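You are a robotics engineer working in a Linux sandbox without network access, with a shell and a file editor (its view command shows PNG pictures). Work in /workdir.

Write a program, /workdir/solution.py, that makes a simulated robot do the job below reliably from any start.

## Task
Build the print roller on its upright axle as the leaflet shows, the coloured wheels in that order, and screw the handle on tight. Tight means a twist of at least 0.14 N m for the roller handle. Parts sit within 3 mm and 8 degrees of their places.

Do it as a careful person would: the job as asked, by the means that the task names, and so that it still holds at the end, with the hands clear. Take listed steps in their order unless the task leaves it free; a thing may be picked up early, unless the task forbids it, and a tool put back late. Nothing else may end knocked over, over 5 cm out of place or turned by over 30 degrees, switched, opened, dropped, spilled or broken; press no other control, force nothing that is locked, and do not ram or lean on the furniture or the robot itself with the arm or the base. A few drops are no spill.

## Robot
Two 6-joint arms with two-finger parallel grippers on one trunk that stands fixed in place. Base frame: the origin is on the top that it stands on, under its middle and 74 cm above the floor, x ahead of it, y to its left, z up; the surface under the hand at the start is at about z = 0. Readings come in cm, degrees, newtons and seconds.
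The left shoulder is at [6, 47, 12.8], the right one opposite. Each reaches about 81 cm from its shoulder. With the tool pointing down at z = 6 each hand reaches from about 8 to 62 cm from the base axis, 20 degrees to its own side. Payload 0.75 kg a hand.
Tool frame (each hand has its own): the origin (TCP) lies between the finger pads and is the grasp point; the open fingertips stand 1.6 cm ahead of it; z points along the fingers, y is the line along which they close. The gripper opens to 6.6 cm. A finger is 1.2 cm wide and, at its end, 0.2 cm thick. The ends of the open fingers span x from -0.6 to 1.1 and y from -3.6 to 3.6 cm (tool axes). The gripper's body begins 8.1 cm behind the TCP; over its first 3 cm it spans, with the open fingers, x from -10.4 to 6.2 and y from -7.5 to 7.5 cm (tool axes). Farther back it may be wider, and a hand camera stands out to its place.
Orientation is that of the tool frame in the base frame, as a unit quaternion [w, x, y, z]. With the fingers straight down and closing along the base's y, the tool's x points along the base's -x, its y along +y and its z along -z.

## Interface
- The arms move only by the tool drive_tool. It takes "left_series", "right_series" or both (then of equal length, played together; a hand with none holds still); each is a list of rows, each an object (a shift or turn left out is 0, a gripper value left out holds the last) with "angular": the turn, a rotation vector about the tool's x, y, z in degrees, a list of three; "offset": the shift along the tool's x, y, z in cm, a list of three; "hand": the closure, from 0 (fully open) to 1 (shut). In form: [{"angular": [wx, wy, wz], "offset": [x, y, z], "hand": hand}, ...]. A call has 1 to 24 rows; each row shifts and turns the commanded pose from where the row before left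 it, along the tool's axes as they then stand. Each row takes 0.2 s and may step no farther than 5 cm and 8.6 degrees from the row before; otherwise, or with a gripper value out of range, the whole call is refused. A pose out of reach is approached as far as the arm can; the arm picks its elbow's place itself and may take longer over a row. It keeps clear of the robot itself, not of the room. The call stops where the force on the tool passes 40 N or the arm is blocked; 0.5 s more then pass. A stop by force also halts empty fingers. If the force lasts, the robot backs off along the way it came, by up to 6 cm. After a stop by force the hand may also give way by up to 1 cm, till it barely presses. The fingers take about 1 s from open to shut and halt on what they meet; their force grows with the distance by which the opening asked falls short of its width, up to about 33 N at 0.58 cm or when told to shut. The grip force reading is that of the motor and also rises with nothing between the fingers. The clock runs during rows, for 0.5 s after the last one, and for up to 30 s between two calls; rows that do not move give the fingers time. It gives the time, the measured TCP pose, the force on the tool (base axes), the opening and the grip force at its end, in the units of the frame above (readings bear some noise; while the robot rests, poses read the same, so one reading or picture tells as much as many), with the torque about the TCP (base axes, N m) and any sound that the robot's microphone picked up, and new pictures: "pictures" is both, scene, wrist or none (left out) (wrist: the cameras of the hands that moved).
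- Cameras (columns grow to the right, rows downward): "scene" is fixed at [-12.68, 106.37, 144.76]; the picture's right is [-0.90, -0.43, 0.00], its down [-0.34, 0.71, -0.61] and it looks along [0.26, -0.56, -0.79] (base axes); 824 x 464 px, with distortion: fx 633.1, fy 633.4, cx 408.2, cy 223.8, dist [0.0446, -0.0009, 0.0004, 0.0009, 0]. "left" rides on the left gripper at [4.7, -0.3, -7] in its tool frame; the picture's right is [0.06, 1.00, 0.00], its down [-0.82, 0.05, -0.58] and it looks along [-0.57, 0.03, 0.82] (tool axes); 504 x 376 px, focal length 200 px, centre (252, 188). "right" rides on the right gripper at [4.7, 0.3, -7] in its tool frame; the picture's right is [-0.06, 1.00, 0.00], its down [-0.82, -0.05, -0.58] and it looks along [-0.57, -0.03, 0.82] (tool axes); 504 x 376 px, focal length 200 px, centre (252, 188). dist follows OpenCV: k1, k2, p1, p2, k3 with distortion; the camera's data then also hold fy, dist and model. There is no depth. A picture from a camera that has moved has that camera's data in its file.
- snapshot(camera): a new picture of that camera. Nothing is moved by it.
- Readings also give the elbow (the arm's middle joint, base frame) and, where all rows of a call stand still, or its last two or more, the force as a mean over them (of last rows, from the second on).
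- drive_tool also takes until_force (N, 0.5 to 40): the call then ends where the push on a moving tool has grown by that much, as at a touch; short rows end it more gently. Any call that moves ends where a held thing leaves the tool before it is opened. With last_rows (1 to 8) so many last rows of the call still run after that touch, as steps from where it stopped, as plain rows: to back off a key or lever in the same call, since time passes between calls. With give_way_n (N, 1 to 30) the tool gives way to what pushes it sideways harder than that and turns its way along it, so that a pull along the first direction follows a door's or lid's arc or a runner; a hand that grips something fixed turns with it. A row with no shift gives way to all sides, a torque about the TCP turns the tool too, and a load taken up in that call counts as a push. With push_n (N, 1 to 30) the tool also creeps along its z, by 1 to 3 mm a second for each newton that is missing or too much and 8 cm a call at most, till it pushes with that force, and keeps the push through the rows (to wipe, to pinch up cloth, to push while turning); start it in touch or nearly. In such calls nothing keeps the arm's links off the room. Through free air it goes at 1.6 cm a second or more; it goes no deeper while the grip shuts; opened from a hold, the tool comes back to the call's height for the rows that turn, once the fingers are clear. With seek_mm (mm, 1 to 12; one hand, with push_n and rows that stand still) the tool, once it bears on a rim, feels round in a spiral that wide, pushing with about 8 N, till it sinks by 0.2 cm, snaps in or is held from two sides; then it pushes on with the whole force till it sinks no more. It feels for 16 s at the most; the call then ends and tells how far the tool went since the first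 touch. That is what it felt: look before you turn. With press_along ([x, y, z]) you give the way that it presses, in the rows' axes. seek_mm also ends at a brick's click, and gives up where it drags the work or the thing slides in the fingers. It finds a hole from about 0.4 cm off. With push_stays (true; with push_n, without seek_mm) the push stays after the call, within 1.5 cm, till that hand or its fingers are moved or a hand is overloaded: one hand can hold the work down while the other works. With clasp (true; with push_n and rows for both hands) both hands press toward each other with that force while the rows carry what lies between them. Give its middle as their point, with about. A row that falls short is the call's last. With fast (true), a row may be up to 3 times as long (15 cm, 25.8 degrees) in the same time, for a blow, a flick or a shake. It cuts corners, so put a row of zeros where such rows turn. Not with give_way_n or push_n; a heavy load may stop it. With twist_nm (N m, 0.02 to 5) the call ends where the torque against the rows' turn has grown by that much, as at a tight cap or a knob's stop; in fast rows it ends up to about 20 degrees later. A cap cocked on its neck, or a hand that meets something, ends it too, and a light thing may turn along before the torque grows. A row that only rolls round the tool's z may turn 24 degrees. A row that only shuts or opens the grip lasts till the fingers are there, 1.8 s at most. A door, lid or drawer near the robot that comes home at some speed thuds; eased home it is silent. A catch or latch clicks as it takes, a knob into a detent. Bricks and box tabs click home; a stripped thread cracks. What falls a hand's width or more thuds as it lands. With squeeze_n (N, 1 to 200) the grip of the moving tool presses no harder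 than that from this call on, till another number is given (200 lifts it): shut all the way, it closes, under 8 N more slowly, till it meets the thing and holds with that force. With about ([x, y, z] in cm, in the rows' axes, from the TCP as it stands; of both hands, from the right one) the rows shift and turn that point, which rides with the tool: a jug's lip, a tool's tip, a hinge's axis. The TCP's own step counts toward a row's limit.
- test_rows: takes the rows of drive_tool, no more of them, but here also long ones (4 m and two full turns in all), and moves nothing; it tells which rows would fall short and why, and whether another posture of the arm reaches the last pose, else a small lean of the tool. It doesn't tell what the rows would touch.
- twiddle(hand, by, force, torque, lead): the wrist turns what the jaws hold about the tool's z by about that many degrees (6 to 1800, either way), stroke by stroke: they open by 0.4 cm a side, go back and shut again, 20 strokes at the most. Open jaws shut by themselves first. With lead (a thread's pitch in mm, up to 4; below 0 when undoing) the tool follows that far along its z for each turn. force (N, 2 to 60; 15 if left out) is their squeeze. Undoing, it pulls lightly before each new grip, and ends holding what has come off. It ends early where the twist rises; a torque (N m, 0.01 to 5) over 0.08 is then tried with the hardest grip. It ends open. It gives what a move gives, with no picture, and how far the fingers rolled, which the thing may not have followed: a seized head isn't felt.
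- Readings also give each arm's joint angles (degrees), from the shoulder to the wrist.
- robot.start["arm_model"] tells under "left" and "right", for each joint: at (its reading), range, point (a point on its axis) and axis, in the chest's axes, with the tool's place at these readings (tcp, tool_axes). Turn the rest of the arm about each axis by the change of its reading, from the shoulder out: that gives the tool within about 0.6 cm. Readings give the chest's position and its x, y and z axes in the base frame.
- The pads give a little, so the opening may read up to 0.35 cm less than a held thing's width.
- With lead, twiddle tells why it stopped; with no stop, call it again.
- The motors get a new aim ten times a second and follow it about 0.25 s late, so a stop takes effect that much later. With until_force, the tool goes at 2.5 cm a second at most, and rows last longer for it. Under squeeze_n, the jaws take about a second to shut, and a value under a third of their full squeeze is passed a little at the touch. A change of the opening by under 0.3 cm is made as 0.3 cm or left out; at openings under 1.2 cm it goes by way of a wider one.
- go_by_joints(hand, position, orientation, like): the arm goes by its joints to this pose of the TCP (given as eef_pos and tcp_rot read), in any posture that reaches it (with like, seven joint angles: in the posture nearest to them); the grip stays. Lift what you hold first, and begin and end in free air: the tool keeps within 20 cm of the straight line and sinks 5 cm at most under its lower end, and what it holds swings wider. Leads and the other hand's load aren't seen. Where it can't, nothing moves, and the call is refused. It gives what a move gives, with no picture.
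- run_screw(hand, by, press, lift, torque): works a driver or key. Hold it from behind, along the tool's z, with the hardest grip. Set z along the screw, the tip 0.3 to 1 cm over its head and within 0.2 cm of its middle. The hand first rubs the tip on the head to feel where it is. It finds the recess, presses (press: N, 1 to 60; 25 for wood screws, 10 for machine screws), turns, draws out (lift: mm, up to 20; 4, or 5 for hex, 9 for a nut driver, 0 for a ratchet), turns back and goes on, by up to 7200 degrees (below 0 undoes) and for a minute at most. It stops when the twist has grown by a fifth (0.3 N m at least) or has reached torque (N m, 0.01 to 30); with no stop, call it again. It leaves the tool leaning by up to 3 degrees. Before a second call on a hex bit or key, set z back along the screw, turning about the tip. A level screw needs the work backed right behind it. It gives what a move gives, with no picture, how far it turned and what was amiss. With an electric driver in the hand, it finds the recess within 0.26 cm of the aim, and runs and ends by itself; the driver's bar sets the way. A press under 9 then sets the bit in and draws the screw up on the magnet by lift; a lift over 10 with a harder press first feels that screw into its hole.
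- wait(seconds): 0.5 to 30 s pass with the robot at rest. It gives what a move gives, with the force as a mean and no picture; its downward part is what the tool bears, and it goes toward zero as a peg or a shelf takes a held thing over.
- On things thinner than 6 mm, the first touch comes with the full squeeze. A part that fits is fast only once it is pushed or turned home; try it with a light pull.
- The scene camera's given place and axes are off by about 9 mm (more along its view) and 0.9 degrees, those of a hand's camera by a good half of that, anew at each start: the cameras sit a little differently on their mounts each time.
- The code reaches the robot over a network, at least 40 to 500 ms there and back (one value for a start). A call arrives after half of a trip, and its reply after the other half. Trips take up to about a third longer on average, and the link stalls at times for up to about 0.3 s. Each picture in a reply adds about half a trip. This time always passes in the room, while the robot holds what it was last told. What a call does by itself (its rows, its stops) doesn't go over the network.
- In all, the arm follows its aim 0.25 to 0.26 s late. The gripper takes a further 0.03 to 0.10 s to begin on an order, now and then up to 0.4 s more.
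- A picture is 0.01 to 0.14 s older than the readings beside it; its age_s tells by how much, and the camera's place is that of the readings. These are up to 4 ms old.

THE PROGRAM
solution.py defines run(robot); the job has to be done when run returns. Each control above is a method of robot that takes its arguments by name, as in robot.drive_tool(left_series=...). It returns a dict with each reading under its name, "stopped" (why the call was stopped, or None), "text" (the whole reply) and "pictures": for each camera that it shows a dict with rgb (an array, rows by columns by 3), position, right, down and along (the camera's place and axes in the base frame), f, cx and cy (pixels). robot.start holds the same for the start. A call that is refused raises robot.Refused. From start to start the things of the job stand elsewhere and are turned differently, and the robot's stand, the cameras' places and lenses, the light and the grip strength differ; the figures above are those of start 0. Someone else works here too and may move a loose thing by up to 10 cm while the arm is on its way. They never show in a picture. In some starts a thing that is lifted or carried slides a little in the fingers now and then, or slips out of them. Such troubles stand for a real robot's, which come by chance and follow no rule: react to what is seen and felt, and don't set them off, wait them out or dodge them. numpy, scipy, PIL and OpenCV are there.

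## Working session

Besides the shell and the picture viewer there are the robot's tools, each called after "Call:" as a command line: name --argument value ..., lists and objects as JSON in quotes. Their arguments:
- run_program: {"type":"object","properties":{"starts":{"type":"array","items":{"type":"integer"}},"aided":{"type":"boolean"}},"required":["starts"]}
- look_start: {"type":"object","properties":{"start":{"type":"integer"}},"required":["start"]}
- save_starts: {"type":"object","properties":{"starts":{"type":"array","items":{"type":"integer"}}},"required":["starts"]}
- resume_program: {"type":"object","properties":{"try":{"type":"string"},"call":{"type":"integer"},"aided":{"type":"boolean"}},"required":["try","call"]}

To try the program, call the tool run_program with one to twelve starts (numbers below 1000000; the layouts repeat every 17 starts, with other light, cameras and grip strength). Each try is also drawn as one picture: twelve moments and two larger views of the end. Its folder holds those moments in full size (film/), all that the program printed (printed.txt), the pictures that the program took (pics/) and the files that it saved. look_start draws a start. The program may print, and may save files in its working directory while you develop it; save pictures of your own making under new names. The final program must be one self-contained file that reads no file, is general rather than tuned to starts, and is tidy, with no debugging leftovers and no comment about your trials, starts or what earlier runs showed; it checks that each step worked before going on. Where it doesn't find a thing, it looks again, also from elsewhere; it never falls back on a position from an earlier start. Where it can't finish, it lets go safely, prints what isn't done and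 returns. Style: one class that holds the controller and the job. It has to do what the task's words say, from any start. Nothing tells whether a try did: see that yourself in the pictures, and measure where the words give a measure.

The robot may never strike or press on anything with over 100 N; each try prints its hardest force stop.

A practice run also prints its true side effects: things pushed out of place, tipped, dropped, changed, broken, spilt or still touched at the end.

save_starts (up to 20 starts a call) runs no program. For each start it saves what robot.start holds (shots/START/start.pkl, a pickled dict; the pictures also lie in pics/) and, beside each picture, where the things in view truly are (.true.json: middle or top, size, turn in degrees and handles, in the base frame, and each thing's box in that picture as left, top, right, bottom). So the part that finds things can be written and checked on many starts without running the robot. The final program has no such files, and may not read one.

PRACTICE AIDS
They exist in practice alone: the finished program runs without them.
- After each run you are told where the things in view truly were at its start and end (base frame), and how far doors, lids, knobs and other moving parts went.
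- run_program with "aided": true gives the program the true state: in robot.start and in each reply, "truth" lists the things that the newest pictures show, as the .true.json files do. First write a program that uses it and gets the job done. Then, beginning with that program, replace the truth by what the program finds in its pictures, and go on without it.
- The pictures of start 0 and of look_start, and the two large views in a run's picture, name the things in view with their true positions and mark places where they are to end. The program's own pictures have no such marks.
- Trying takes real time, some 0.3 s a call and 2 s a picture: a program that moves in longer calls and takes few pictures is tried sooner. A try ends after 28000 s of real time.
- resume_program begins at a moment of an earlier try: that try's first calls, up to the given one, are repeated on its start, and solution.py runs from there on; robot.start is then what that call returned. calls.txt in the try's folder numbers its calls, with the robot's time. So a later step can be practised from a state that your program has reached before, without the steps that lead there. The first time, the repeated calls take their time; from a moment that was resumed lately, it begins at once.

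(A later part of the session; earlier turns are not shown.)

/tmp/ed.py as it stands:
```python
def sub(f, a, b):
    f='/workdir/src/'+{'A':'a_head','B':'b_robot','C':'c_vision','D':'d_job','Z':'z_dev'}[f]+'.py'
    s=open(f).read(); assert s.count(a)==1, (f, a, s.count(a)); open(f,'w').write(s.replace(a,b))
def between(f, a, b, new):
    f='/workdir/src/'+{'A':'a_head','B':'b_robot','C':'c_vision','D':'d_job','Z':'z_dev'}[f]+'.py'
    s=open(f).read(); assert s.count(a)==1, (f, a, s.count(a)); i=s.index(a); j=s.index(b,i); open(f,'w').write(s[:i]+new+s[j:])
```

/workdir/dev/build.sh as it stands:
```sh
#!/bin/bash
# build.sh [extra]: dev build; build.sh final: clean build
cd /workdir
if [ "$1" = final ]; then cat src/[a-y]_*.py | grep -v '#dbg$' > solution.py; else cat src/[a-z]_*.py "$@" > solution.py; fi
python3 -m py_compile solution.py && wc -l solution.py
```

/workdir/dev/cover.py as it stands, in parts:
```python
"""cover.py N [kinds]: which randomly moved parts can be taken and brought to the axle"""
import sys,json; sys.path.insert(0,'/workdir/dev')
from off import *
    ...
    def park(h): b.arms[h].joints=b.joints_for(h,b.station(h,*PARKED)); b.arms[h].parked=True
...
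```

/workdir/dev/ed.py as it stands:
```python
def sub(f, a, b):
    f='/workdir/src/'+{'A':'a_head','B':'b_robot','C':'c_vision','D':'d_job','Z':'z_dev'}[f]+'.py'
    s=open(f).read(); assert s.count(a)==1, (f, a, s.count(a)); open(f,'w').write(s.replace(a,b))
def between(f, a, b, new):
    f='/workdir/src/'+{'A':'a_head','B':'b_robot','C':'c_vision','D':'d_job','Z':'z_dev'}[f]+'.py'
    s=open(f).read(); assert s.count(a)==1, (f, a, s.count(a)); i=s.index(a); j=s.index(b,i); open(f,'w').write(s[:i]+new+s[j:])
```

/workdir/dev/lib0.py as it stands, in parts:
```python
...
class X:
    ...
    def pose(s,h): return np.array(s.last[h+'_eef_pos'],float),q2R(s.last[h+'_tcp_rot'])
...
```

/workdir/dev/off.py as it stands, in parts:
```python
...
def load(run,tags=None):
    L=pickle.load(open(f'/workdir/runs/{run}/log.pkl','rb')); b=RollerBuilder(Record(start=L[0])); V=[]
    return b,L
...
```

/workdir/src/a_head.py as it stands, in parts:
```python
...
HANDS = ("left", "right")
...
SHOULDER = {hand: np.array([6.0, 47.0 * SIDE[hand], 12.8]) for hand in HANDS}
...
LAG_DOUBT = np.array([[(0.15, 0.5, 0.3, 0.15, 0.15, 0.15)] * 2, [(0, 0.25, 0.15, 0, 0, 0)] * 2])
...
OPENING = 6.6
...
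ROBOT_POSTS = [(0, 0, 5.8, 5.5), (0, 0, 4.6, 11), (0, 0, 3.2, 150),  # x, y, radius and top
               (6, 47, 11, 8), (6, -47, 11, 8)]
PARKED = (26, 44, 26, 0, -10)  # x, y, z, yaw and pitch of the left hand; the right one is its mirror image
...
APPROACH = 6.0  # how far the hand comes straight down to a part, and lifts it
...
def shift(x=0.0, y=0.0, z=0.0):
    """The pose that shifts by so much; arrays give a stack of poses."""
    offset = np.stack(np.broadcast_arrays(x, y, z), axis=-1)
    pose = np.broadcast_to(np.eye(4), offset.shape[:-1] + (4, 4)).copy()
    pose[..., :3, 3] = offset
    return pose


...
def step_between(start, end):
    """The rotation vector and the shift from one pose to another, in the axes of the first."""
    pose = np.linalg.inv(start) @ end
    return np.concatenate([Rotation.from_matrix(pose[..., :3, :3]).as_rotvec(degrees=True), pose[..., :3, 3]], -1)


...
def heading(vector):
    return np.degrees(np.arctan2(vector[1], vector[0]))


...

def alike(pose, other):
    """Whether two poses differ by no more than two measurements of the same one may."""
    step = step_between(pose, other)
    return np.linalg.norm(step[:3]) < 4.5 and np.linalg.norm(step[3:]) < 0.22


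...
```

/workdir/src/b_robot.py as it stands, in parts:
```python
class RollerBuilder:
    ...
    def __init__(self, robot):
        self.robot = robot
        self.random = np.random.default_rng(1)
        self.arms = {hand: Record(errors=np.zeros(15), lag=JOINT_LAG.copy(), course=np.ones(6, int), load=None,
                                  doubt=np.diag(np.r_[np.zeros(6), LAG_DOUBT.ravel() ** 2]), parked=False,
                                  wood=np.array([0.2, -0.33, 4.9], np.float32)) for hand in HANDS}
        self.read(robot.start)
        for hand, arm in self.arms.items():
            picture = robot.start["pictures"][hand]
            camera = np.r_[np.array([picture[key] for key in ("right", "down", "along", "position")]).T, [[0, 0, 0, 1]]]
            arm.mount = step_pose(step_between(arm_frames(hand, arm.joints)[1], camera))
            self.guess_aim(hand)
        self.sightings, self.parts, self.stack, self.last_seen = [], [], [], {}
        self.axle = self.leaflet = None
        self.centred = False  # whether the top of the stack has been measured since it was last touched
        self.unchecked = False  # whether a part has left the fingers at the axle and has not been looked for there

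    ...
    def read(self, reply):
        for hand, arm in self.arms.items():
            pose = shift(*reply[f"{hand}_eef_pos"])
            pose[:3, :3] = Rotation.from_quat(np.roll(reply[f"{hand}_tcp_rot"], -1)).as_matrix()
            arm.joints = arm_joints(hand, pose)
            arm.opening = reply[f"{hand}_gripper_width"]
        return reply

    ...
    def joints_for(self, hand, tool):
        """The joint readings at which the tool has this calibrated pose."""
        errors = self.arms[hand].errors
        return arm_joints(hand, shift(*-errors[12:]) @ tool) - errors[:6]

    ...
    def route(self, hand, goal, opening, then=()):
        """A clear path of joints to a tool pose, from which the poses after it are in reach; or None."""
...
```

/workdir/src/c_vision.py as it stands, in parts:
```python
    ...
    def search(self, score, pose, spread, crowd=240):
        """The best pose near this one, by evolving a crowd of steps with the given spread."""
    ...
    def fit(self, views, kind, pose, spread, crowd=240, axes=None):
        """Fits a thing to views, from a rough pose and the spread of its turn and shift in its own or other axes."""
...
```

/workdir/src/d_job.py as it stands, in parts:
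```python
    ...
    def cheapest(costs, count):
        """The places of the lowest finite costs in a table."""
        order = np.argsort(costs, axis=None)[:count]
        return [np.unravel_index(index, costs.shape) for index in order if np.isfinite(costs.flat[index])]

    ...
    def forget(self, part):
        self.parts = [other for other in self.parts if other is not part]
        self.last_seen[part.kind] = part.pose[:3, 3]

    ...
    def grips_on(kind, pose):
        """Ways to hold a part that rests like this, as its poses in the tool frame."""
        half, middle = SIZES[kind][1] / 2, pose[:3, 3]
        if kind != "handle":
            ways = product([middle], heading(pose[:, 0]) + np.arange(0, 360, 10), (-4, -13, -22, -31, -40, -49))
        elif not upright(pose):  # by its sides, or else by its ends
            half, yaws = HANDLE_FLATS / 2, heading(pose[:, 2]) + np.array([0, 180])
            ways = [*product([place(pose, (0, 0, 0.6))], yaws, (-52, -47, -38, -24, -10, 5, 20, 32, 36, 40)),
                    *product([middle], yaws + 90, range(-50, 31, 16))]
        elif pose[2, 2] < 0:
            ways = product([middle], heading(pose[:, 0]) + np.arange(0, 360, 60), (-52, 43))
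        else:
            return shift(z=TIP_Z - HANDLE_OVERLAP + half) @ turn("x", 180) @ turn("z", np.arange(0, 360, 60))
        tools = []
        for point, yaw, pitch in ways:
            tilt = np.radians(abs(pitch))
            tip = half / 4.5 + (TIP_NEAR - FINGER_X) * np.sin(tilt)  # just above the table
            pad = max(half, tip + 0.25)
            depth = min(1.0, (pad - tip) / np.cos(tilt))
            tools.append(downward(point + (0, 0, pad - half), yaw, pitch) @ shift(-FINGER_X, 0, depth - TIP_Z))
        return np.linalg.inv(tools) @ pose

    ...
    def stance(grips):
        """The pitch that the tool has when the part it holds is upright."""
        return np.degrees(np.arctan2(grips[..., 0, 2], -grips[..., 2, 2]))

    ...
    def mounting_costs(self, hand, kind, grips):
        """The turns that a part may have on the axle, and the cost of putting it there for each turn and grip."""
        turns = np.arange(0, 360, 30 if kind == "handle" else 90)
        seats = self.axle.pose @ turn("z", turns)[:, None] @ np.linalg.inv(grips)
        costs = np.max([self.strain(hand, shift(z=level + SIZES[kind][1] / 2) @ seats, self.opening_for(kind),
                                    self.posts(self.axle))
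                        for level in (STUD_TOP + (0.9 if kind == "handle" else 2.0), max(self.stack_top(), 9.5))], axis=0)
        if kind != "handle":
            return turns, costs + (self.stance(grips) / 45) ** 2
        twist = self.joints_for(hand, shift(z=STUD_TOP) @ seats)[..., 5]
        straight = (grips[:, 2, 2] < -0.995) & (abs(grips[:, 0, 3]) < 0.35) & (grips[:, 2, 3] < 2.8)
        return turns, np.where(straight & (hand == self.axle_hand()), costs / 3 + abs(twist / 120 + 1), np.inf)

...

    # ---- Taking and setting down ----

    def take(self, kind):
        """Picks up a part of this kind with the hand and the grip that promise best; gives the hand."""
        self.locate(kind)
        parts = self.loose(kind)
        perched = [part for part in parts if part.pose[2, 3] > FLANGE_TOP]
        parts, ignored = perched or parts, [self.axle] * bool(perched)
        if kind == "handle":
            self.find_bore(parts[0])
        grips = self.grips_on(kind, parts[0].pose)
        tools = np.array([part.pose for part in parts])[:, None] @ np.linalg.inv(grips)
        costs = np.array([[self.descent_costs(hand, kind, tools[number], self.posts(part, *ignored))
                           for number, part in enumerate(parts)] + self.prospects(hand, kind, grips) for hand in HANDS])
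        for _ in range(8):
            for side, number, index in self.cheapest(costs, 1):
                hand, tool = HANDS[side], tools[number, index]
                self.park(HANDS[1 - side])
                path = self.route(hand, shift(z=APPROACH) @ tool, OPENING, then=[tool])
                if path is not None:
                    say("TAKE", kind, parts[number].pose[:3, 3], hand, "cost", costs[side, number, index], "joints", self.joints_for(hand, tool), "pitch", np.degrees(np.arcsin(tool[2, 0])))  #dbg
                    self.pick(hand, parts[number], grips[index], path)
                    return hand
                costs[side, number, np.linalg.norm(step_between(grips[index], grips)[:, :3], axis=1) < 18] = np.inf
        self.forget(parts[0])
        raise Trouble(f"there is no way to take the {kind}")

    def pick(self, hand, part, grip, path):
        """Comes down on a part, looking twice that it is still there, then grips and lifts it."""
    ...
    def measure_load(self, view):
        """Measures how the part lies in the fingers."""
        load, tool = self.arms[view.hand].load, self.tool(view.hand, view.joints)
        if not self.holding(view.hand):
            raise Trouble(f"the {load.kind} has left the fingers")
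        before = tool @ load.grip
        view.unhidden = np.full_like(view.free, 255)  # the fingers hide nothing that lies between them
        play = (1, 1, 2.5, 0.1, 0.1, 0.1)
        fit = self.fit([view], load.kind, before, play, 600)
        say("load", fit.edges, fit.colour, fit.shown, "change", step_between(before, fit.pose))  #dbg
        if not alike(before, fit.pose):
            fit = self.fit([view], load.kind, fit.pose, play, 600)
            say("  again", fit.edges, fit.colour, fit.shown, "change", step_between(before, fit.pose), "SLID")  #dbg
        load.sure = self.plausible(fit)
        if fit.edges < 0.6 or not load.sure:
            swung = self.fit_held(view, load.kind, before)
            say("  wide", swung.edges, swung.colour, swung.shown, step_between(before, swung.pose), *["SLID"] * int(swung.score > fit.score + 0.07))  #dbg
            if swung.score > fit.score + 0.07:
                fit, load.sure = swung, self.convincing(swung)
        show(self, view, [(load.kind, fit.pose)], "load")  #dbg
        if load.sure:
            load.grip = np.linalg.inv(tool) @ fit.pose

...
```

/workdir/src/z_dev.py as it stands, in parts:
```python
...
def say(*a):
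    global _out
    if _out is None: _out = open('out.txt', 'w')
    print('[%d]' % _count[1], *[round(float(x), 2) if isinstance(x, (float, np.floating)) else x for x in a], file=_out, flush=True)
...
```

```bash
cd /workdir; for r in runs/022_* runs/019_*; do grep -B2 -E 'wide.*SLID' $r/out.txt | grep -v follow | cut -c1-150 | sed "s|^|$r |"; done; echo; cat runs/022_*/out.txt runs/019_*/out.txt | grep -c wide;  cat runs/022_*/out.txt | grep -B1 wide | grep -v '^--' | cut -c1-110 | head -70
```

```text
runs/022_start21 [254] load 0.58 0.89 1.0 change [-0.07  0.08  0.54 -0.    0.01  0.02]
runs/022_start21 [254]   wide 0.68 0.95 1.0 [-8.27  0.14  0.28 -0.   -0.66 -0.57] SLID
runs/022_start47 [259] load 0.54 0.89 1.0 change [-0.04  0.5   0.1  -0.01  0.    0.04]
runs/022_start47 [259]   wide 0.68 0.95 1.0 [-8.95 -0.27  0.98 -0.03 -0.7  -0.55] SLID
runs/019_start7 [197] load 0.58 0.93 1.0 change [-1.03  1.44  2.29  0.17 -0.08 -0.  ]
runs/019_start7 [197]   wide 0.65 0.94 1.0 [ 0.45  1.37 10.62  0.42 -0.07 -0.15] SLID
runs/019_start7 --
runs/019_start7 [304]       nudge [ 0.08 -0.15  0.2  -0.13 -0.11  0.37] [-0.02  0.05  0.01] [1 1 0 0 1 1]
runs/019_start7 [306] load 0.57 0.9 1.0 change [-0.95 -2.07 -0.45  0.01  0.07 -0.08]
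runs/019_start7 [306]   wide 0.68 0.89 1.0 [-0.31 -5.87 -0.22 -0.13  0.01  0.09] SLID
runs/019_start7 --
runs/019_start7 [332] lower 18.9 0.0 [-0.02 -0.04  0.07]
runs/019_start7 [334] load 0.51 0.95 1.0 change [-1.12 -2.72 -0.81  0.08  0.05 -0.12]
runs/019_start7 [334]   wide 0.62 0.94 1.0 [-0.67 -8.07  0.4  -0.2   0.02  0.13] SLID

55
[442] load 0.6 0.95 1.0 change [-0.36  0.13 -1.17  0.02 -0.    0.01]
[442]   wide 0.6 0.95 1.0 [-0.5  -0.03 -1.33  0.01  0.01  0.  ]
[238] load 0.53 0.94 1.0 change [-0.04  0.17 -0.16  0.01  0.04 -0.05]
[238]   wide 0.53 0.94 1.0 [-1.87  0.46 -0.09  0.01  0.04 -0.05]
[244] load 0.58 0.94 1.0 change [-0.33  0.01 -0.32  0.01  0.03 -0.04]
[244]   wide 0.58 0.94 1.0 [-0.83 -0.27 -1.11  0.02  0.03 -0.05]
[267] load 0.6 0.95 1.0 change [ 0.16 -0.15  0.3   0.    0.01  0.  ]
[267]   wide 0.6 0.95 1.0 [ 0.33 -0.2   0.27  0.    0.01  0.  ]
[203]   again 0.55 0.93 1.0 change [ 1.46 -0.41 -0.03 -0.1  -0.25 -0.23] SLID
[203]   wide 0.56 0.94 1.0 [-1.28 -0.53 -3.76 -0.12 -0.3  -0.31]
[211] load 0.59 0.94 1.0 change [-0.87  0.36 -0.06  0.   -0.03 -0.05]
[211]   wide 0.6 0.94 1.0 [-1.52  0.4  -0.11 -0.02 -0.11 -0.1 ]
[242] load 0.59 0.95 1.0 change [ 0.23 -0.04  0.   -0.    0.01  0.02]
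[242]   wide 0.59 0.95 1.0 [ 0.42 -0.08  0.03 -0.    0.01  0.02]
[223] load 0.56 0.94 1.0 change [-0.76  0.22  0.4   0.   -0.05 -0.1 ]
[223]   wide 0.57 0.94 1.0 [-2.39  0.66 -0.02 -0.   -0.11 -0.17]
[228] load 0.58 0.94 1.0 change [-0.56  0.25 -1.58 -0.   -0.02 -0.02]
[228]   wide 0.58 0.94 1.0 [-0.46  0.83 -1.93  0.   -0.01 -0.01]
[207] load 0.52 0.94 1.0 change [ 0.61  0.21  1.28 -0.02  0.02  0.02]
[207]   wide 0.53 0.94 1.0 [-0.6   1.73  3.84 -0.03 -0.03 -0.05]
[209] load 0.58 0.94 1.0 change [-0.2   0.7   2.58  0.    0.    0.01]
[209]   wide 0.58 0.94 1.0 [-0.64  1.59  1.76 -0.   -0.01 -0.01]
[213] load 0.53 0.94 1.0 change [-0.25  0.02  1.07  0.    0.    0.  ]
[213]   wide 0.54 0.94 1.0 [-0.6   0.08  0.88 -0.   -0.   -0.02]
[200] load 0.59 0.94 1.0 change [ 0.11 -0.17  3.86 -0.08 -0.01 -0.05]
[200]   wide 0.59 0.94 1.0 [ 0.25 -0.09  4.25 -0.11 -0.01 -0.07]
[203] load 0.53 0.94 1.0 change [ 0.28  0.07 -3.85  0.02 -0.02  0.02]
[203]   wide 0.54 0.94 1.0 [ 1.84  0.17 -7.84  0.06 -0.04  0.03]
[208] load 0.52 0.94 1.0 change [ 0.03  0.09  0.88 -0.01  0.02 -0.02]
[208]   wide 0.52 0.94 1.0 [-0.21 -0.41  2.47  0.02 -0.    0.01]
[254] load 0.58 0.89 1.0 change [-0.07  0.08  0.54 -0.    0.01  0.02]
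[254]   wide 0.68 0.95 1.0 [-8.27  0.14  0.28 -0.   -0.66 -0.57] SLID
[261] load 0.58 0.95 1.0 change [-1.06 -0.24 -0.61  0.01 -0.05 -0.05]
[261]   wide 0.62 0.95 1.0 [ 8.48  0.41 -0.87 -0.01  0.59  0.63]
[247] load 0.6 0.95 1.0 change [-0.23  0.25 -0.33 -0.01  0.03  0.  ]
[247]   wide 0.6 0.95 1.0 [-0.84  0.43  0.14 -0.01  0.05  0.  ]
[248] load 0.57 0.95 1.0 change [-0.18 -0.35 -0.08  0.   -0.    0.01]
[248]   wide 0.57 0.95 1.0 [-0.6  -0.34  0.18  0.01  0.01  0.  ]
[209] load 0.59 0.94 1.0 change [ 0.38  0.41  0.04 -0.   -0.   -0.01]
[209]   wide 0.6 0.94 1.0 [ 0.86  1.55 -0.62 -0.05  0.01 -0.07]
[86] load 0.58 0.94 1.0 change [-0.23  0.79  0.74 -0.03  0.   -0.01]
[86]   wide 0.59 0.94 1.0 [-0.44  2.7   2.17 -0.06 -0.   -0.04]
[89] load 0.56 0.93 1.0 change [ 0.71  0.04  2.12 -0.03 -0.06  0.03]
[89]   wide 0.57 0.94 1.0 [ 1.89  2.28  0.94 -0.05 -0.06 -0.01]
[92] load 0.57 0.85 1.0 change [0.87 0.09 0.85 0.04 0.02 0.05]
[92]   wide 0.57 0.94 1.0 [ 1.47  0.32 -6.52  0.05  0.03  0.06]
[215] load 0.59 0.94 1.0 change [ 0.22  0.29  0.05 -0.    0.    0.  ]
[215]   wide 0.59 0.94 1.0 [ 0.58  0.86 -0.01 -0.04  0.02 -0.03]
[259] load 0.54 0.89 1.0 change [-0.04  0.5   0.1  -0.01  0.    0.04]
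[259]   wide 0.68 0.95 1.0 [-8.95 -0.27  0.98 -0.03 -0.7  -0.55] SLID
[275] load 0.58 0.95 1.0 change [ 0.02 -0.08  1.16 -0.02  0.01  0.03]
[275]   wide 0.58 0.95 1.0 [ 0.16 -0.23  1.16 -0.02  0.    0.04]
[208] load 0.54 0.94 1.0 change [-0.52 -0.25  1.14  0.03 -0.04 -0.04]
[208]   wide 0.55 0.94 1.0 [-1.51 -0.66  1.11  0.04 -0.06 -0.09]
[210] load 0.55 0.94 1.0 change [-0.53  0.12 -0.08 -0.01 -0.    0.  ]
[210]   wide 0.56 0.94 1.0 [-1.57  0.11 -0.58  0.01 -0.03 -0.04]
[214] load 0.56 0.94 1.0 change [-0.23  0.11 -0.98 -0.03  0.01  0.02]
[214]   wide 0.56 0.94 1.0 [ 0.    0.99 -1.08 -0.05  0.03  0.08]
[240] load 0.6 0.95 1.0 change [ 0.03 -0.62 -0.17 -0.01 -0.    0.01]
[240]   wide 0.6 0.95 1.0 [ 0.02 -0.65 -0.23 -0.01  0.    0.01]
[241] load 0.53 0.91 1.0 change [ 0.04 -0.02 -0.01  0.    0.01 -0.01]
[241]   wide 0.52 0.95 1.0 [-2.88  0.4  -0.31 -0.01 -0.08 -0.1 ]
[214] load 0.53 0.94 1.0 change [ 0.2  -0.42  2.32 -0.    0.01 -0.07]
[214]   wide 0.53 0.94 1.0 [-1.22 -0.1   2.13  0.02  0.07 -0.13]
[217] load 0.54 0.94 1.0 change [ 0.29 -0.18 -1.11 -0.    0.   -0.  ]
[217]   wide 0.54 0.94 1.0 [ 1.65 -0.79 -1.74  0.01  0.04 -0.06]
[220] load 0.54 0.94 1.0 change [-0.88  0.43  2.06  0.02  0.03  0.01]
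[220]   wide 0.54 0.94 1.0 [-2.38  1.17  2.02  0.   -0.01  0.06]
[260] load 0.59 0.95 1.0 change [-0.27  0.01 -0.21 -0.    0.02  0.01]
[260]   wide 0.6 0.95 1.0 [-0.96  0.07 -0.06  0.    0.05  0.01]
```

```bash
cd /workdir; cat > /tmp/e.py <<'E'
import sys; sys.path.insert(0,'/workdir/dev')
from ed import *
sub('A','''def alike(pose, other):
    """Whether two poses differ by no more than two measurements of the same one may."""
    step = step_between(pose, other)
    return np.linalg.norm(step[:3]) < 4.5 and np.linalg.norm(step[3:]) < 0.22
''','''def alike(pose, other, share=1.0):
    """Whether two poses differ by no more than this share of what two measurements of the same one may."""
    step = step_between(pose, other) / share
    return np.linalg.norm(step[:3]) < 4.5 and np.linalg.norm(step[3:]) < 0.22
''')
sub('D','''        if fit.edges < 0.6 or not load.sure:
''','''        if not load.sure or (fit.edges < 0.6 and not alike(before, fit.pose, 0.3)):
''')
sub('A','''doubt=np.diag(np.r_[np.zeros(6), LAG_DOUBT.ravel() ** 2]), parked=False,
''','''doubt=np.diag(np.r_[np.zeros(6), LAG_DOUBT.ravel() ** 2]), parked=False, tried=[],
''')
sub('A','(6, 47, 11, 8), (6, -47, 11, 8)]','(6, 47, 11.2, 8.3), (6, -47, 11.2, 8.3)]')
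sub('D','''            ways = product([middle], heading(pose[:, 0]) + np.arange(0, 360, 10), (-4, -13, -22, -31, -40, -49))
''','''            yaws = heading(pose[:, 0]) + np.arange(0, 360, 10)
            ways = product([middle], yaws, (-49, -40, -31, -22, -13, -4, 18, 32))
''')
sub('D','''            return turns, costs + (self.stance(grips) / 45) ** 2
''','''            return turns, np.where(self.stance(grips) < 10, costs + (self.stance(grips) / 45) ** 2, np.inf)
''')
sub('D','''    # ---- Taking and setting down ----
''','''    def repeats(self, hand, tools):
        """How often the hand has already gone for each of these poses, or for one much like it."""
        tried = np.reshape(self.arms[hand].tried, (-1, 4, 4))
        return (abs(tools[..., None, :, :] - tried) < (0.22, 0.22, 0.22, 1.0)).all(axis=(-2, -1)).sum(axis=-1)

    # ---- Taking and setting down ----
''')
between('D','''        for _ in range(8):
            for side, number, index in self.cheapest(costs, 1):''','''        self.forget(parts[0])''','''        for _ in range(12):
            for side, number, index in self.cheapest(costs + [self.repeats(hand, tools) for hand in HANDS], 1):
                hand, tool = HANDS[side], tools[number, index]
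                self.arms[hand].tried.append(tool)
                self.park(HANDS[1 - side])
                path = self.route(hand, shift(z=APPROACH) @ tool, OPENING, then=[tool])
                if path is not None:
                    say("TAKE", kind, parts[number].pose[:3, 3], hand, "cost", costs[side, number, index], "joints", self.joints_for(hand, tool), "pitch", np.degrees(np.arcsin(tool[2, 0])))  #dbg
                    self.pick(hand, parts[number], grips[index], path)
                    return hand
''')
E
python3 /tmp/e.py; dev/build.sh; grep -h 'mounting' runs/022_*/out.txt | awk '{print $3,$4}' | sort -k2 -n | awk '{printf "%s/%s ",$1,$2}'; echo; grep -v -e follow -e nudge runs/022_start11/out.txt | sed -n 20,128p | cut -c1-170 | grep -B12 -A6 TROUBLE
```

```text
1521 solution.py
inf/-114.38 inf/-114.37 inf/-113.65 inf/-100.39 inf/-100.26 inf/-57.88 inf/-54.12 inf/-53.87 inf/-53.75 inf/-53.75 inf/-53.72 inf/-53.58 inf/-52.2 0.95/-40.85 0.53/-32.27 0.66/-31.8 0.62/-31.75 0.56/-31.6 0.6/-31.45 0.52/-31.3 0.59/-31.3 0.51/-31.24 0.53/-31.21 0.55/-31.19 0.5/-31.16 0.52/-31.14 0.56/-30.96 0.48/-30.87 0.57/-30.68 0.56/-30.65 0.33/-23.39 0.26/-22.99 0.3/-22.83 0.27/-22.73 0.26/-22.72 0.26/-22.66 0.26/-22.61 0.33/-22.6 0.38/-22.6 0.36/-22.53 0.33/-22.4 0.39/-22.4 0.36/-22.3 0.24/-22.1 0.31/-22.04 0.23/-21.4 0.35/-21.37 0.24/-20.9 0.12/-14.37 0.13/-14.26 0.1/-13.76 0.11/-13.68 0.1/-13.57 0.09/-13.49 0.12/-13.26 0.09/-13.03 0.15/-12.75 0.08/-12.62 0.09/-12.54 0.13/-12.35 0.08/-12.32 0.11/-12.32 0.08/-12.28 0.08/-12.27 0.08/-12.21 0.08/-12.13 0.09/-11.81 0.01/-5.11 0.01/-5.09 0.09/-4.67 0.01/-4.43 0.1/-4.43 0.01/-4.33 0.1/-4.28 0.01/-4.22 0.01/-4.19 0.01/-4.17 0.01/-4.11 0.01/-4.07 0.01/-4.0 0.01/-3.99 0.01/-3.81 0.01/-3.79 0.01/-3.71 0.01/-3.67 0.01/-3.66 0.01/-3.65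 0.11/-3.63 0.05/-3.62 0.01/-3.6 0.01/-3.59 0.01/-3.58 0.01/-3.54 0.01/-3.48 0.01/-3.42 0.01/-3.41 0.05/-3.4 0.11/-3.39 0.01/-3.36 0.01/-3.32 0.01/-3.31 0.02/-3.24 0.0/-3.16 0.0/-3.14 0.0/-3.14 0.01/-3.08 0.05/-3.0 0.0/-2.96 0.01/-2.94 0.0/-2.93 0.06/-2.93 0.01/-2.79 0.02/-2.7 0.0/-2.69 0.13/-2.32 0.0/-0.19 0.1/-0.07 0.02/0.04 0.02/0.04 0.04/0.11 0.13/0.12 0.02/0.16 0.05/0.16 0.05/0.24 0.06/0.24 0.03/0.55 0.03/0.61 inf/33.68 inf/34.53 inf/41.47 inf/42.51 inf/42.55 inf/42.73 inf/43.06 inf/79.4 inf/109.86 
[114] lower 17.45 0.0 [ 0.33 -0.2   0.76]
[115] lower 19.2 0.0 [0.19 0.1  0.27]
[116] lower 18.9 0.0 [ 0.26 -0.06  0.07]
[120] load 0.77 0.94 1.0 change [ 0.15  0.05  0.22 -0.01  0.   -0.  ]
[121] lower 17.45 0.0 [-0.03 -0.12  0.71]
[122] lower 19.2 0.0 [ 0.21  0.14 -0.04]
[123] lower 18.9 0.0 [ 0.11 -0.06  0.1 ]
[126] load 0.76 0.94 1.0 change [ 0.1  -0.12  0.11  0.   -0.   -0.01]
[127] lower 17.45 0.0 [0.26 0.03 0.44]
[130] lower 15.7 0 [ 0.09 -0.02  0.24]
[131] lower 7.2 0 [ 0.09 -0.12  0.21]
[133] SEATED yellow wheel 0.28 0.5 0.31 [ 0.    0.    0.    0.06 -0.03  0.  ]
[133] TROUBLE the yellow wheel is not seen on the stack
[140] ON AXLE yellow wheel 0.62 0.76 1.0 [ 0.    0.   -9.12  0.01 -0.04  0.14]
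[141] TAKE spacer [27.47  7.47  0.45] right cost 0.23 joints [ 65.46  48.01  55.53   8.5   66.89 -40.91] pitch -13.0
[142] confirm spacer 0.83 0.94 1.0 moved [ 0.    0.   -0.86  0.   -0.11  0.  ]
[143] confirm spacer 0.79 0.94 1.0 moved [ 0.    0.   -4.04  0.02  0.03  0.  ]
[145] gripped 3.62 [0.11 0.04 0.06]
[146] load 0.66 0.94 1.0 change [0.54 0.28 0.24 0.01 0.03 0.07]
--
[184] load 0.75 0.94 1.0 change [-0.08 -0.46 -0.13 -0.05  0.   -0.05]
[184] mounting 0.39 -22.4 [0.25 0.01 1.57]
[187] load 0.69 0.94 1.0 change [ 0.96  0.99  3.1   0.04  0.02 -0.02]
[188] lower 18.9 0.0 [ 0.21 -0.04  0.48]
[196] load 0.69 0.94 1.0 change [-0.43  0.48 -2.25  0.   -0.   -0.  ]
[197] lower 17.45 0.0 [ 0.12 -0.07  0.33]
[200] lower 15.7 0 [ 0.07 -0.1   0.88]
[201] lower 15.7 5 [ 0.12 -0.07  0.87]
[202] lower 15.7 -5 [ 0.02 -0.02  0.78]
[203] lower 15.7 10 [0.04 0.03 0.74]
[204] lower 15.7 -10 [-0.15  0.1   0.3 ]
[205] lower 11.3 -10 [-0.19 -0.17  1.08]
[206] TROUBLE the left arm cannot go straight there
[210] ON AXLE spacer 0.5 0.71 1.0 [ 0.    0.    0.14 -0.17  0.21 -0.04]
[214] TAKE red wheel [ 35.52 -18.17   0.8 ] right cost 0.01 joints [ 44.06  20.53 103.85   0.24  52.25  -4.51] pitch -4.0
[215] confirm red wheel 0.76 0.94 1.0 moved [0.   0.   0.08 0.03 0.02 0.  ]
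[216] confirm red wheel 0.73 0.94 1.0 moved [ 0.    0.   -1.84 -0.01 -0.01  0.  ]
[219] gripped 5.15 [-0.04 -0.04 -0.19]
[220] load 0.71 0.94 1.0 change [ 0.29 -0.38  0.91 -0.05 -0.02  0.05]Traceback (most recent call last):
  File "/tmp/e.py", line 15, in <module>
    sub('A','''doubt=np.diag(np.r_[np.zeros(6), LAG_DOUBT.ravel() ** 2]), parked=False,
    ~~~^^^^^^^^^^^^^^^^^^^^^^^^^^^^^^^^^^^^^^^^^^^^^^^^^^^^^^^^^^^^^^^^^^^^^^^^^^^^^^^^
    ''','''doubt=np.diag(np.r_[np.zeros(6), LAG_DOUBT.ravel() ** 2]), parked=False, tried=[],
    ^^^^^^^^^^^^^^^^^^^^^^^^^^^^^^^^^^^^^^^^^^^^^^^^^^^^^^^^^^^^^^^^^^^^^^^^^^^^^^^^^^^^^^^^^
    ''')
    ^^^^
  File "/workdir/dev/ed.py", line 3, in sub
    s=open(f).read(); assert s.count(a)==1, (f, a, s.count(a)); open(f,'w').write(s.replace(a,b))
                             ^^^^^^^^^^^^^
AssertionError: ('/workdir/src/a_head.py', 'doubt=np.diag(np.r_[np.zeros(6), LAG_DOUBT.ravel() ** 2]), parked=False,\n', 0)
```

```bash
cd /workdir; python3 - <<'E'
s=open('/tmp/e.py').read()
i=s.index("sub('A','''def alike"); j=s.index("sub('A','''doubt")
s=s[:i]+s[j:].replace("sub('A','''doubt","sub('B','''doubt")
open('/tmp/e.py','w').write(s)
E
python3 /tmp/e.py; dev/build.sh; cat > /tmp/a.py <<'E'
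import sys,glob,re; sys.path.insert(0,'/workdir/dev')
from off import *
rows=[]
for d in sorted(glob.glob('runs/022_*')+glob.glob('runs/019_*')):
    txt=open(d+'/out.txt').read().split('\n')
    m=[l for l in txt if '] shaft' in l][0]; ax=np.array(re.search(r'\[ *([-\d.]+) +([-\d.]+) *\]',m[5:]).groups(),float)
    cur=None
    for l in txt:
        if 'TAKE' in l:
            hand='left' if ' left ' in l else 'right'
            cur=dict(d=d[5:],hand=hand,kind=l.split()[2],dist=np.linalg.norm(ax-SHOULDER[hand][:2]),taps=0,tw=0,tr=0,st=None); rows.append(cur)
        elif cur:
            if 'mounting' in l: cur['st']=l.split()[3]
            if 'lower 17.45' in l: cur['taps']+=1
            if 'lower 15.7' in l: cur['tw']+=1
            if 'TROUBLE' in l: cur['tr']+=1
rows=[r for r in rows if r['taps'] and r['kind']!='handle']
for lo,hi in ((30,44),(44,48),(48,52),(52,55),(55,58),(58,70)):
    R=[r for r in rows if lo<=r['dist']<hi]
    if R: print(lo,hi,len(R),'taps %.2f tw %.2f tr %.2f'%tuple(np.mean([[r['taps'],r['tw'],r['tr']] for r in R],0)))
for r in rows:
    if r['dist']>55: print(r)
E
python3 /tmp/a.py
```

```text
1527 solution.py
30 44 26 taps 1.00 tw 1.00 tr 0.08
44 48 37 taps 1.00 tw 1.00 tr 0.03
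48 52 27 taps 1.00 tw 1.04 tr 0.00
52 55 17 taps 1.00 tw 1.06 tr 0.06
55 58 8 taps 1.75 tw 1.50 tr 0.25
58 70 13 taps 1.00 tw 1.31 tr 0.23
{'d': '019_start15', 'hand': 'right', 'kind': 'yellow', 'dist': np.float64(55.65197301084662), 'taps': 1, 'tw': 1, 'tr': 0, 'st': '-13.32'}
{'d': '019_start15', 'hand': 'right', 'kind': 'red', 'dist': np.float64(55.65197301084662), 'taps': 1, 'tw': 1, 'tr': 0, 'st': '-12.14'}
{'d': '019_start7', 'hand': 'right', 'kind': 'end', 'dist': np.float64(65.2501685821577), 'taps': 1, 'tw': 3, 'tr': 0, 'st': '-41.3'}
{'d': '022_start11', 'hand': 'left', 'kind': 'yellow', 'dist': np.float64(57.91315653631737), 'taps': 7, 'tw': 1, 'tr': 1, 'st': '-30.96'}
{'d': '022_start11', 'hand': 'left', 'kind': 'spacer', 'dist': np.float64(57.91315653631737), 'taps': 1, 'tw': 5, 'tr': 1, 'st': '-22.4'}
{'d': '022_start11', 'hand': 'left', 'kind': 'spacer', 'dist': np.float64(57.91315653631737), 'taps': 1, 'tw': 1, 'tr': 0, 'st': '-40.85'}
{'d': '022_start12', 'hand': 'left', 'kind': 'green', 'dist': np.float64(63.85385579587187), 'taps': 1, 'tw': 1, 'tr': 0, 'st': '-31.19'}
{'d': '022_start12', 'hand': 'left', 'kind': 'spacer', 'dist': np.float64(63.85385579587187), 'taps': 1, 'tw': 2, 'tr': 0, 'st': '-31.6'}
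{'d': '022_start18', 'hand': 'right', 'kind': 'yellow', 'dist': np.float64(59.84461295722448), 'taps': 1, 'tw': 1, 'tr': 0, 'st': '-22.04'}
{'d': '022_start18', 'hand': 'right', 'kind': 'end', 'dist': np.float64(59.84461295722448), 'taps': 1, 'tw': 1, 'tr': 0, 'st': '-23.39'}
{'d': '022_start19', 'hand': 'right', 'kind': 'yellow', 'dist': np.float64(60.556978953709375), 'taps': 1, 'tw': 1, 'tr': 1, 'st': '-30.65'}
{'d': '022_start19', 'hand': 'right', 'kind': 'red', 'dist': np.float64(60.556978953709375), 'taps': 1, 'tw': 2, 'tr': 0, 'st': '-31.16'}
{'d': '022_start21', 'hand': 'right', 'kind': 'yellow', 'dist': np.float64(58.55615168366173), 'taps': 1, 'tw': 1, 'tr': 0, 'st': '-21.37'}
{'d': '022_start21', 'hand': 'right', 'kind': 'end', 'dist': np.float64(58.55615168366173), 'taps': 1, 'tw': 1, 'tr': 0, 'st': '-22.3'}
{'d': '022_start22', 'hand': 'right', 'kind': 'end', 'dist': np.float64(57.22462756541103), 'taps': 1, 'tw': 1, 'tr': 0, 'st': '-31.8'}
{'d': '022_start34', 'hand': 'right', 'kind': 'red', 'dist': np.float64(55.35958905194293), 'taps': 1, 'tw': 1, 'tr': 0, 'st': '-22.4'}
{'d': '022_start34', 'hand': 'right', 'kind': 'end', 'dist': np.float64(55.35958905194293), 'taps': 1, 'tw': 1, 'tr': 0, 'st': '-13.49'}
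{'d': '022_start47', 'hand': 'right', 'kind': 'yellow', 'dist': np.float64(60.51666216836483), 'taps': 1, 'tw': 1, 'tr': 0, 'st': '-22.6'}
{'d': '022_start47', 'hand': 'right', 'kind': 'spacer', 'dist': np.float64(60.51666216836483), 'taps': 1, 'tw': 1, 'tr': 0, 'st': '-31.3'}
{'d': '022_start47', 'hand': 'right', 'kind': 'end', 'dist': np.float64(60.51666216836483), 'taps': 1, 'tw': 1, 'tr': 0, 'st': '-22.53'}
{'d': '022_start50', 'hand': 'right', 'kind': 'yellow', 'dist': np.float64(60.62866071421997), 'taps': 1, 'tw': 1, 'tr': 2, 'st': '-31.3'}
```

Call:
run_program --starts '[11,28,45,21]'

```text
start 11: the program ran to its end; ended at 803 s after 361 calls; force stops 0; side effects: none; picture: runs/024_start11/film.png
truly, at the start (base frame, cm): dot print wheel middle [21.3, 2.3, 0.8], turned -100.0 degrees; spacer middle [5.0, 13.9, 0.5], turned -169.0 degrees; leaf print wheel middle [36.0, -2.9, 0.8], turned 140.0 degrees; spacer middle [25.5, 20.8, 0.5], turned -172.0 degrees; bar print wheel middle [36.1, -17.7, 0.8], turned 19.0 degrees; spacer middle [27.9, 7.7, 0.5], turned -177.0 degrees; diamond print wheel middle [10.7, -5.3, 0.8], turned -147.0 degrees; end disc middle [9.8, -33.9, 0.5], turned 141.0 degrees; roller handle middle [11.8, -15.2, 1.3], turned 133.0 degrees; roller axle middle [26.0, -7.0, 9.6], turned -90.0 degrees
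truly, at the end (base frame, cm): dot print wheel middle [26.0, -7.0, 7.9], turned -94.0 degrees; spacer middle [26.0, -7.0, 14.1], turned -94.0 degrees; leaf print wheel middle [26.0, -7.0, 10.4], turned 177.0 degrees; bar print wheel middle [26.0, -7.0, 12.9], turned 83.0 degrees; diamond print wheel middle [26.0, -7.0, 15.3], turned 86.0 degrees; end disc middle [26.0, -7.0, 16.6], turned 176.0 degrees; roller handle middle [26.0, -7.0, 19.9], turned 147.0 degrees; roller axle middle [26.0, -7.0, 9.6], turned -94.0 degrees
The roller is built and its handle is tight.

start 28: the program ran to its end; ended at 933 s after 454 calls; force stops 0; side effects: none; picture: runs/024_start28/film.png
truly, at the start (base frame, cm): dot print wheel middle [21.3, 2.3, 0.8], turned -100.0 degrees; spacer middle [5.0, 13.9, 0.5], turned -169.0 degrees; leaf print wheel middle [36.0, -2.9, 0.8], turned 140.0 degrees; spacer middle [25.5, 20.8, 0.5], turned -172.0 degrees; bar print wheel middle [36.1, -17.7, 0.8], turned 19.0 degrees; spacer middle [27.9, 7.7, 0.5], turned -177.0 degrees; diamond print wheel middle [10.7, -5.3, 0.8], turned -147.0 degrees; end disc middle [9.8, -33.9, 0.5], turned 141.0 degrees; roller handle middle [11.8, -15.2, 1.3], turned 133.0 degrees; roller axle middle [26.0, -7.0, 9.6], turned -90.0 degrees; leaflet middle [58.0, 8.4, 13.3], turned -74.0 degrees
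truly, at the end (base frame, cm): dot print wheel middle [26.0, -7.0, 7.9], turned -96.0 degrees; spacer middle [26.0, -7.0, 14.1], turned -94.0 degrees; leaf print wheel middle [26.0, -7.0, 10.4], turned 175.0 degrees; bar print wheel middle [26.0, -7.0, 12.9], turned 83.0 degrees; diamond print wheel middle [26.0, -7.0, 15.3], turned 86.0 degrees; end disc middle [26.0, -7.0, 16.6], turned -94.0 degrees; roller handle middle [26.0, -7.0, 19.9], turned 145.0 degrees; roller axle middle [26.0, -7.0, 9.6], turned -94.0 degrees
The roller is built and its handle is tight.

start 45: the program ran to its end; ended at 578 s after 228 calls; force stops 0; side effects: none; picture: runs/024_start45/film.png
truly, at the start (base frame, cm): dot print wheel middle [21.3, 2.3, 0.8], turned -100.0 degrees; spacer middle [5.0, 13.9, 0.5], turned -169.0 degrees; leaf print wheel middle [36.0, -2.9, 0.8], turned 140.0 degrees; spacer middle [25.5, 20.8, 0.5], turned -172.0 degrees; bar print wheel middle [36.1, -17.7, 0.8], turned 19.0 degrees; spacer middle [27.9, 7.7, 0.5], turned -177.0 degrees; diamond print wheel middle [10.7, -5.3, 0.8], turned -147.0 degrees; end disc middle [9.8, -33.9, 0.5], turned 141.0 degrees; roller handle middle [11.8, -15.2, 1.3], turned 133.0 degrees; roller axle middle [26.0, -7.0, 9.6], turned -90.0 degrees; leaflet middle [58.0, 8.4, 13.3], turned -74.0 degrees
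truly, at the end (base frame, cm): dot print wheel middle [26.0, -7.0, 7.9], turned -90.0 degrees; spacer middle [-0.9, 13.6, 0.5], turned 169.0 degrees; leaf print wheel middle [26.0, -7.1, 10.4], turned 89.0 degrees; bar print wheel middle [26.0, -7.0, 12.9], turned 89.0 degrees; diamond print wheel middle [10.7, -5.3, 0.8], turned -147.0 degrees; end disc middle [9.8, -33.9, 0.5], turned 141.0 degrees; roller handle middle [11.8, -15.2, 1.3], turned 133.0 degrees; roller axle middle [26.0, -7.0, 9.6], turned -90.0 degrees
Not finished, as there is no way to take the spacer. Parts not on the axle: purple wheel, spacer, end disc, handle. The handle is not screwed home.

start 21: the program ran to its end; ended at 818 s after 374 calls; force stops 0; side effects: none; picture: runs/024_start21/film.png
truly, at the start (base frame, cm): dot print wheel middle [24.8, -28.0, 0.8], turned 70.0 degrees; spacer middle [19.6, 27.2, 0.5], turned -158.0 degrees; leaf print wheel middle [25.9, 16.3, 0.8], turned 74.0 degrees; spacer middle [44.2, 10.3, 0.5], turned -10.0 degrees; bar print wheel middle [12.9, 5.7, 0.8], turned -133.0 degrees; spacer middle [27.9, 32.1, 0.5], turned 132.0 degrees; diamond print wheel middle [31.3, -5.3, 0.8], turned -66.0 degrees; end disc middle [25.8, -19.9, 0.5], turned -107.0 degrees; roller handle middle [20.3, -3.8, 1.3], turned 82.0 degrees; roller axle middle [26.0, 8.0, 9.6], turned -90.0 degrees; leaflet middle [59.8, 21.8, 13.3], turned -86.0 degrees
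truly, at the end (base frame, cm): dot print wheel middle [26.0, 8.0, 7.9], turned -95.0 degrees; spacer middle [26.0, 8.0, 11.6], turned -94.0 degrees; leaf print wheel middle [26.0, 8.0, 10.4], turned 87.0 degrees; bar print wheel middle [26.0, 8.0, 12.9], turned -94.0 degrees; diamond print wheel middle [26.0, 8.0, 15.3], turned -95.0 degrees; end disc middle [26.0, 8.0, 16.6], turned 173.0 degrees; roller handle middle [26.0, 8.0, 19.9], turned 29.0 degrees; roller axle middle [26.0, 8.0, 9.6], turned -94.0 degrees; leaflet middle [59.8, 21.8, 13.3], turned -86.0 degrees
The roller is built and its handle is tight.
```

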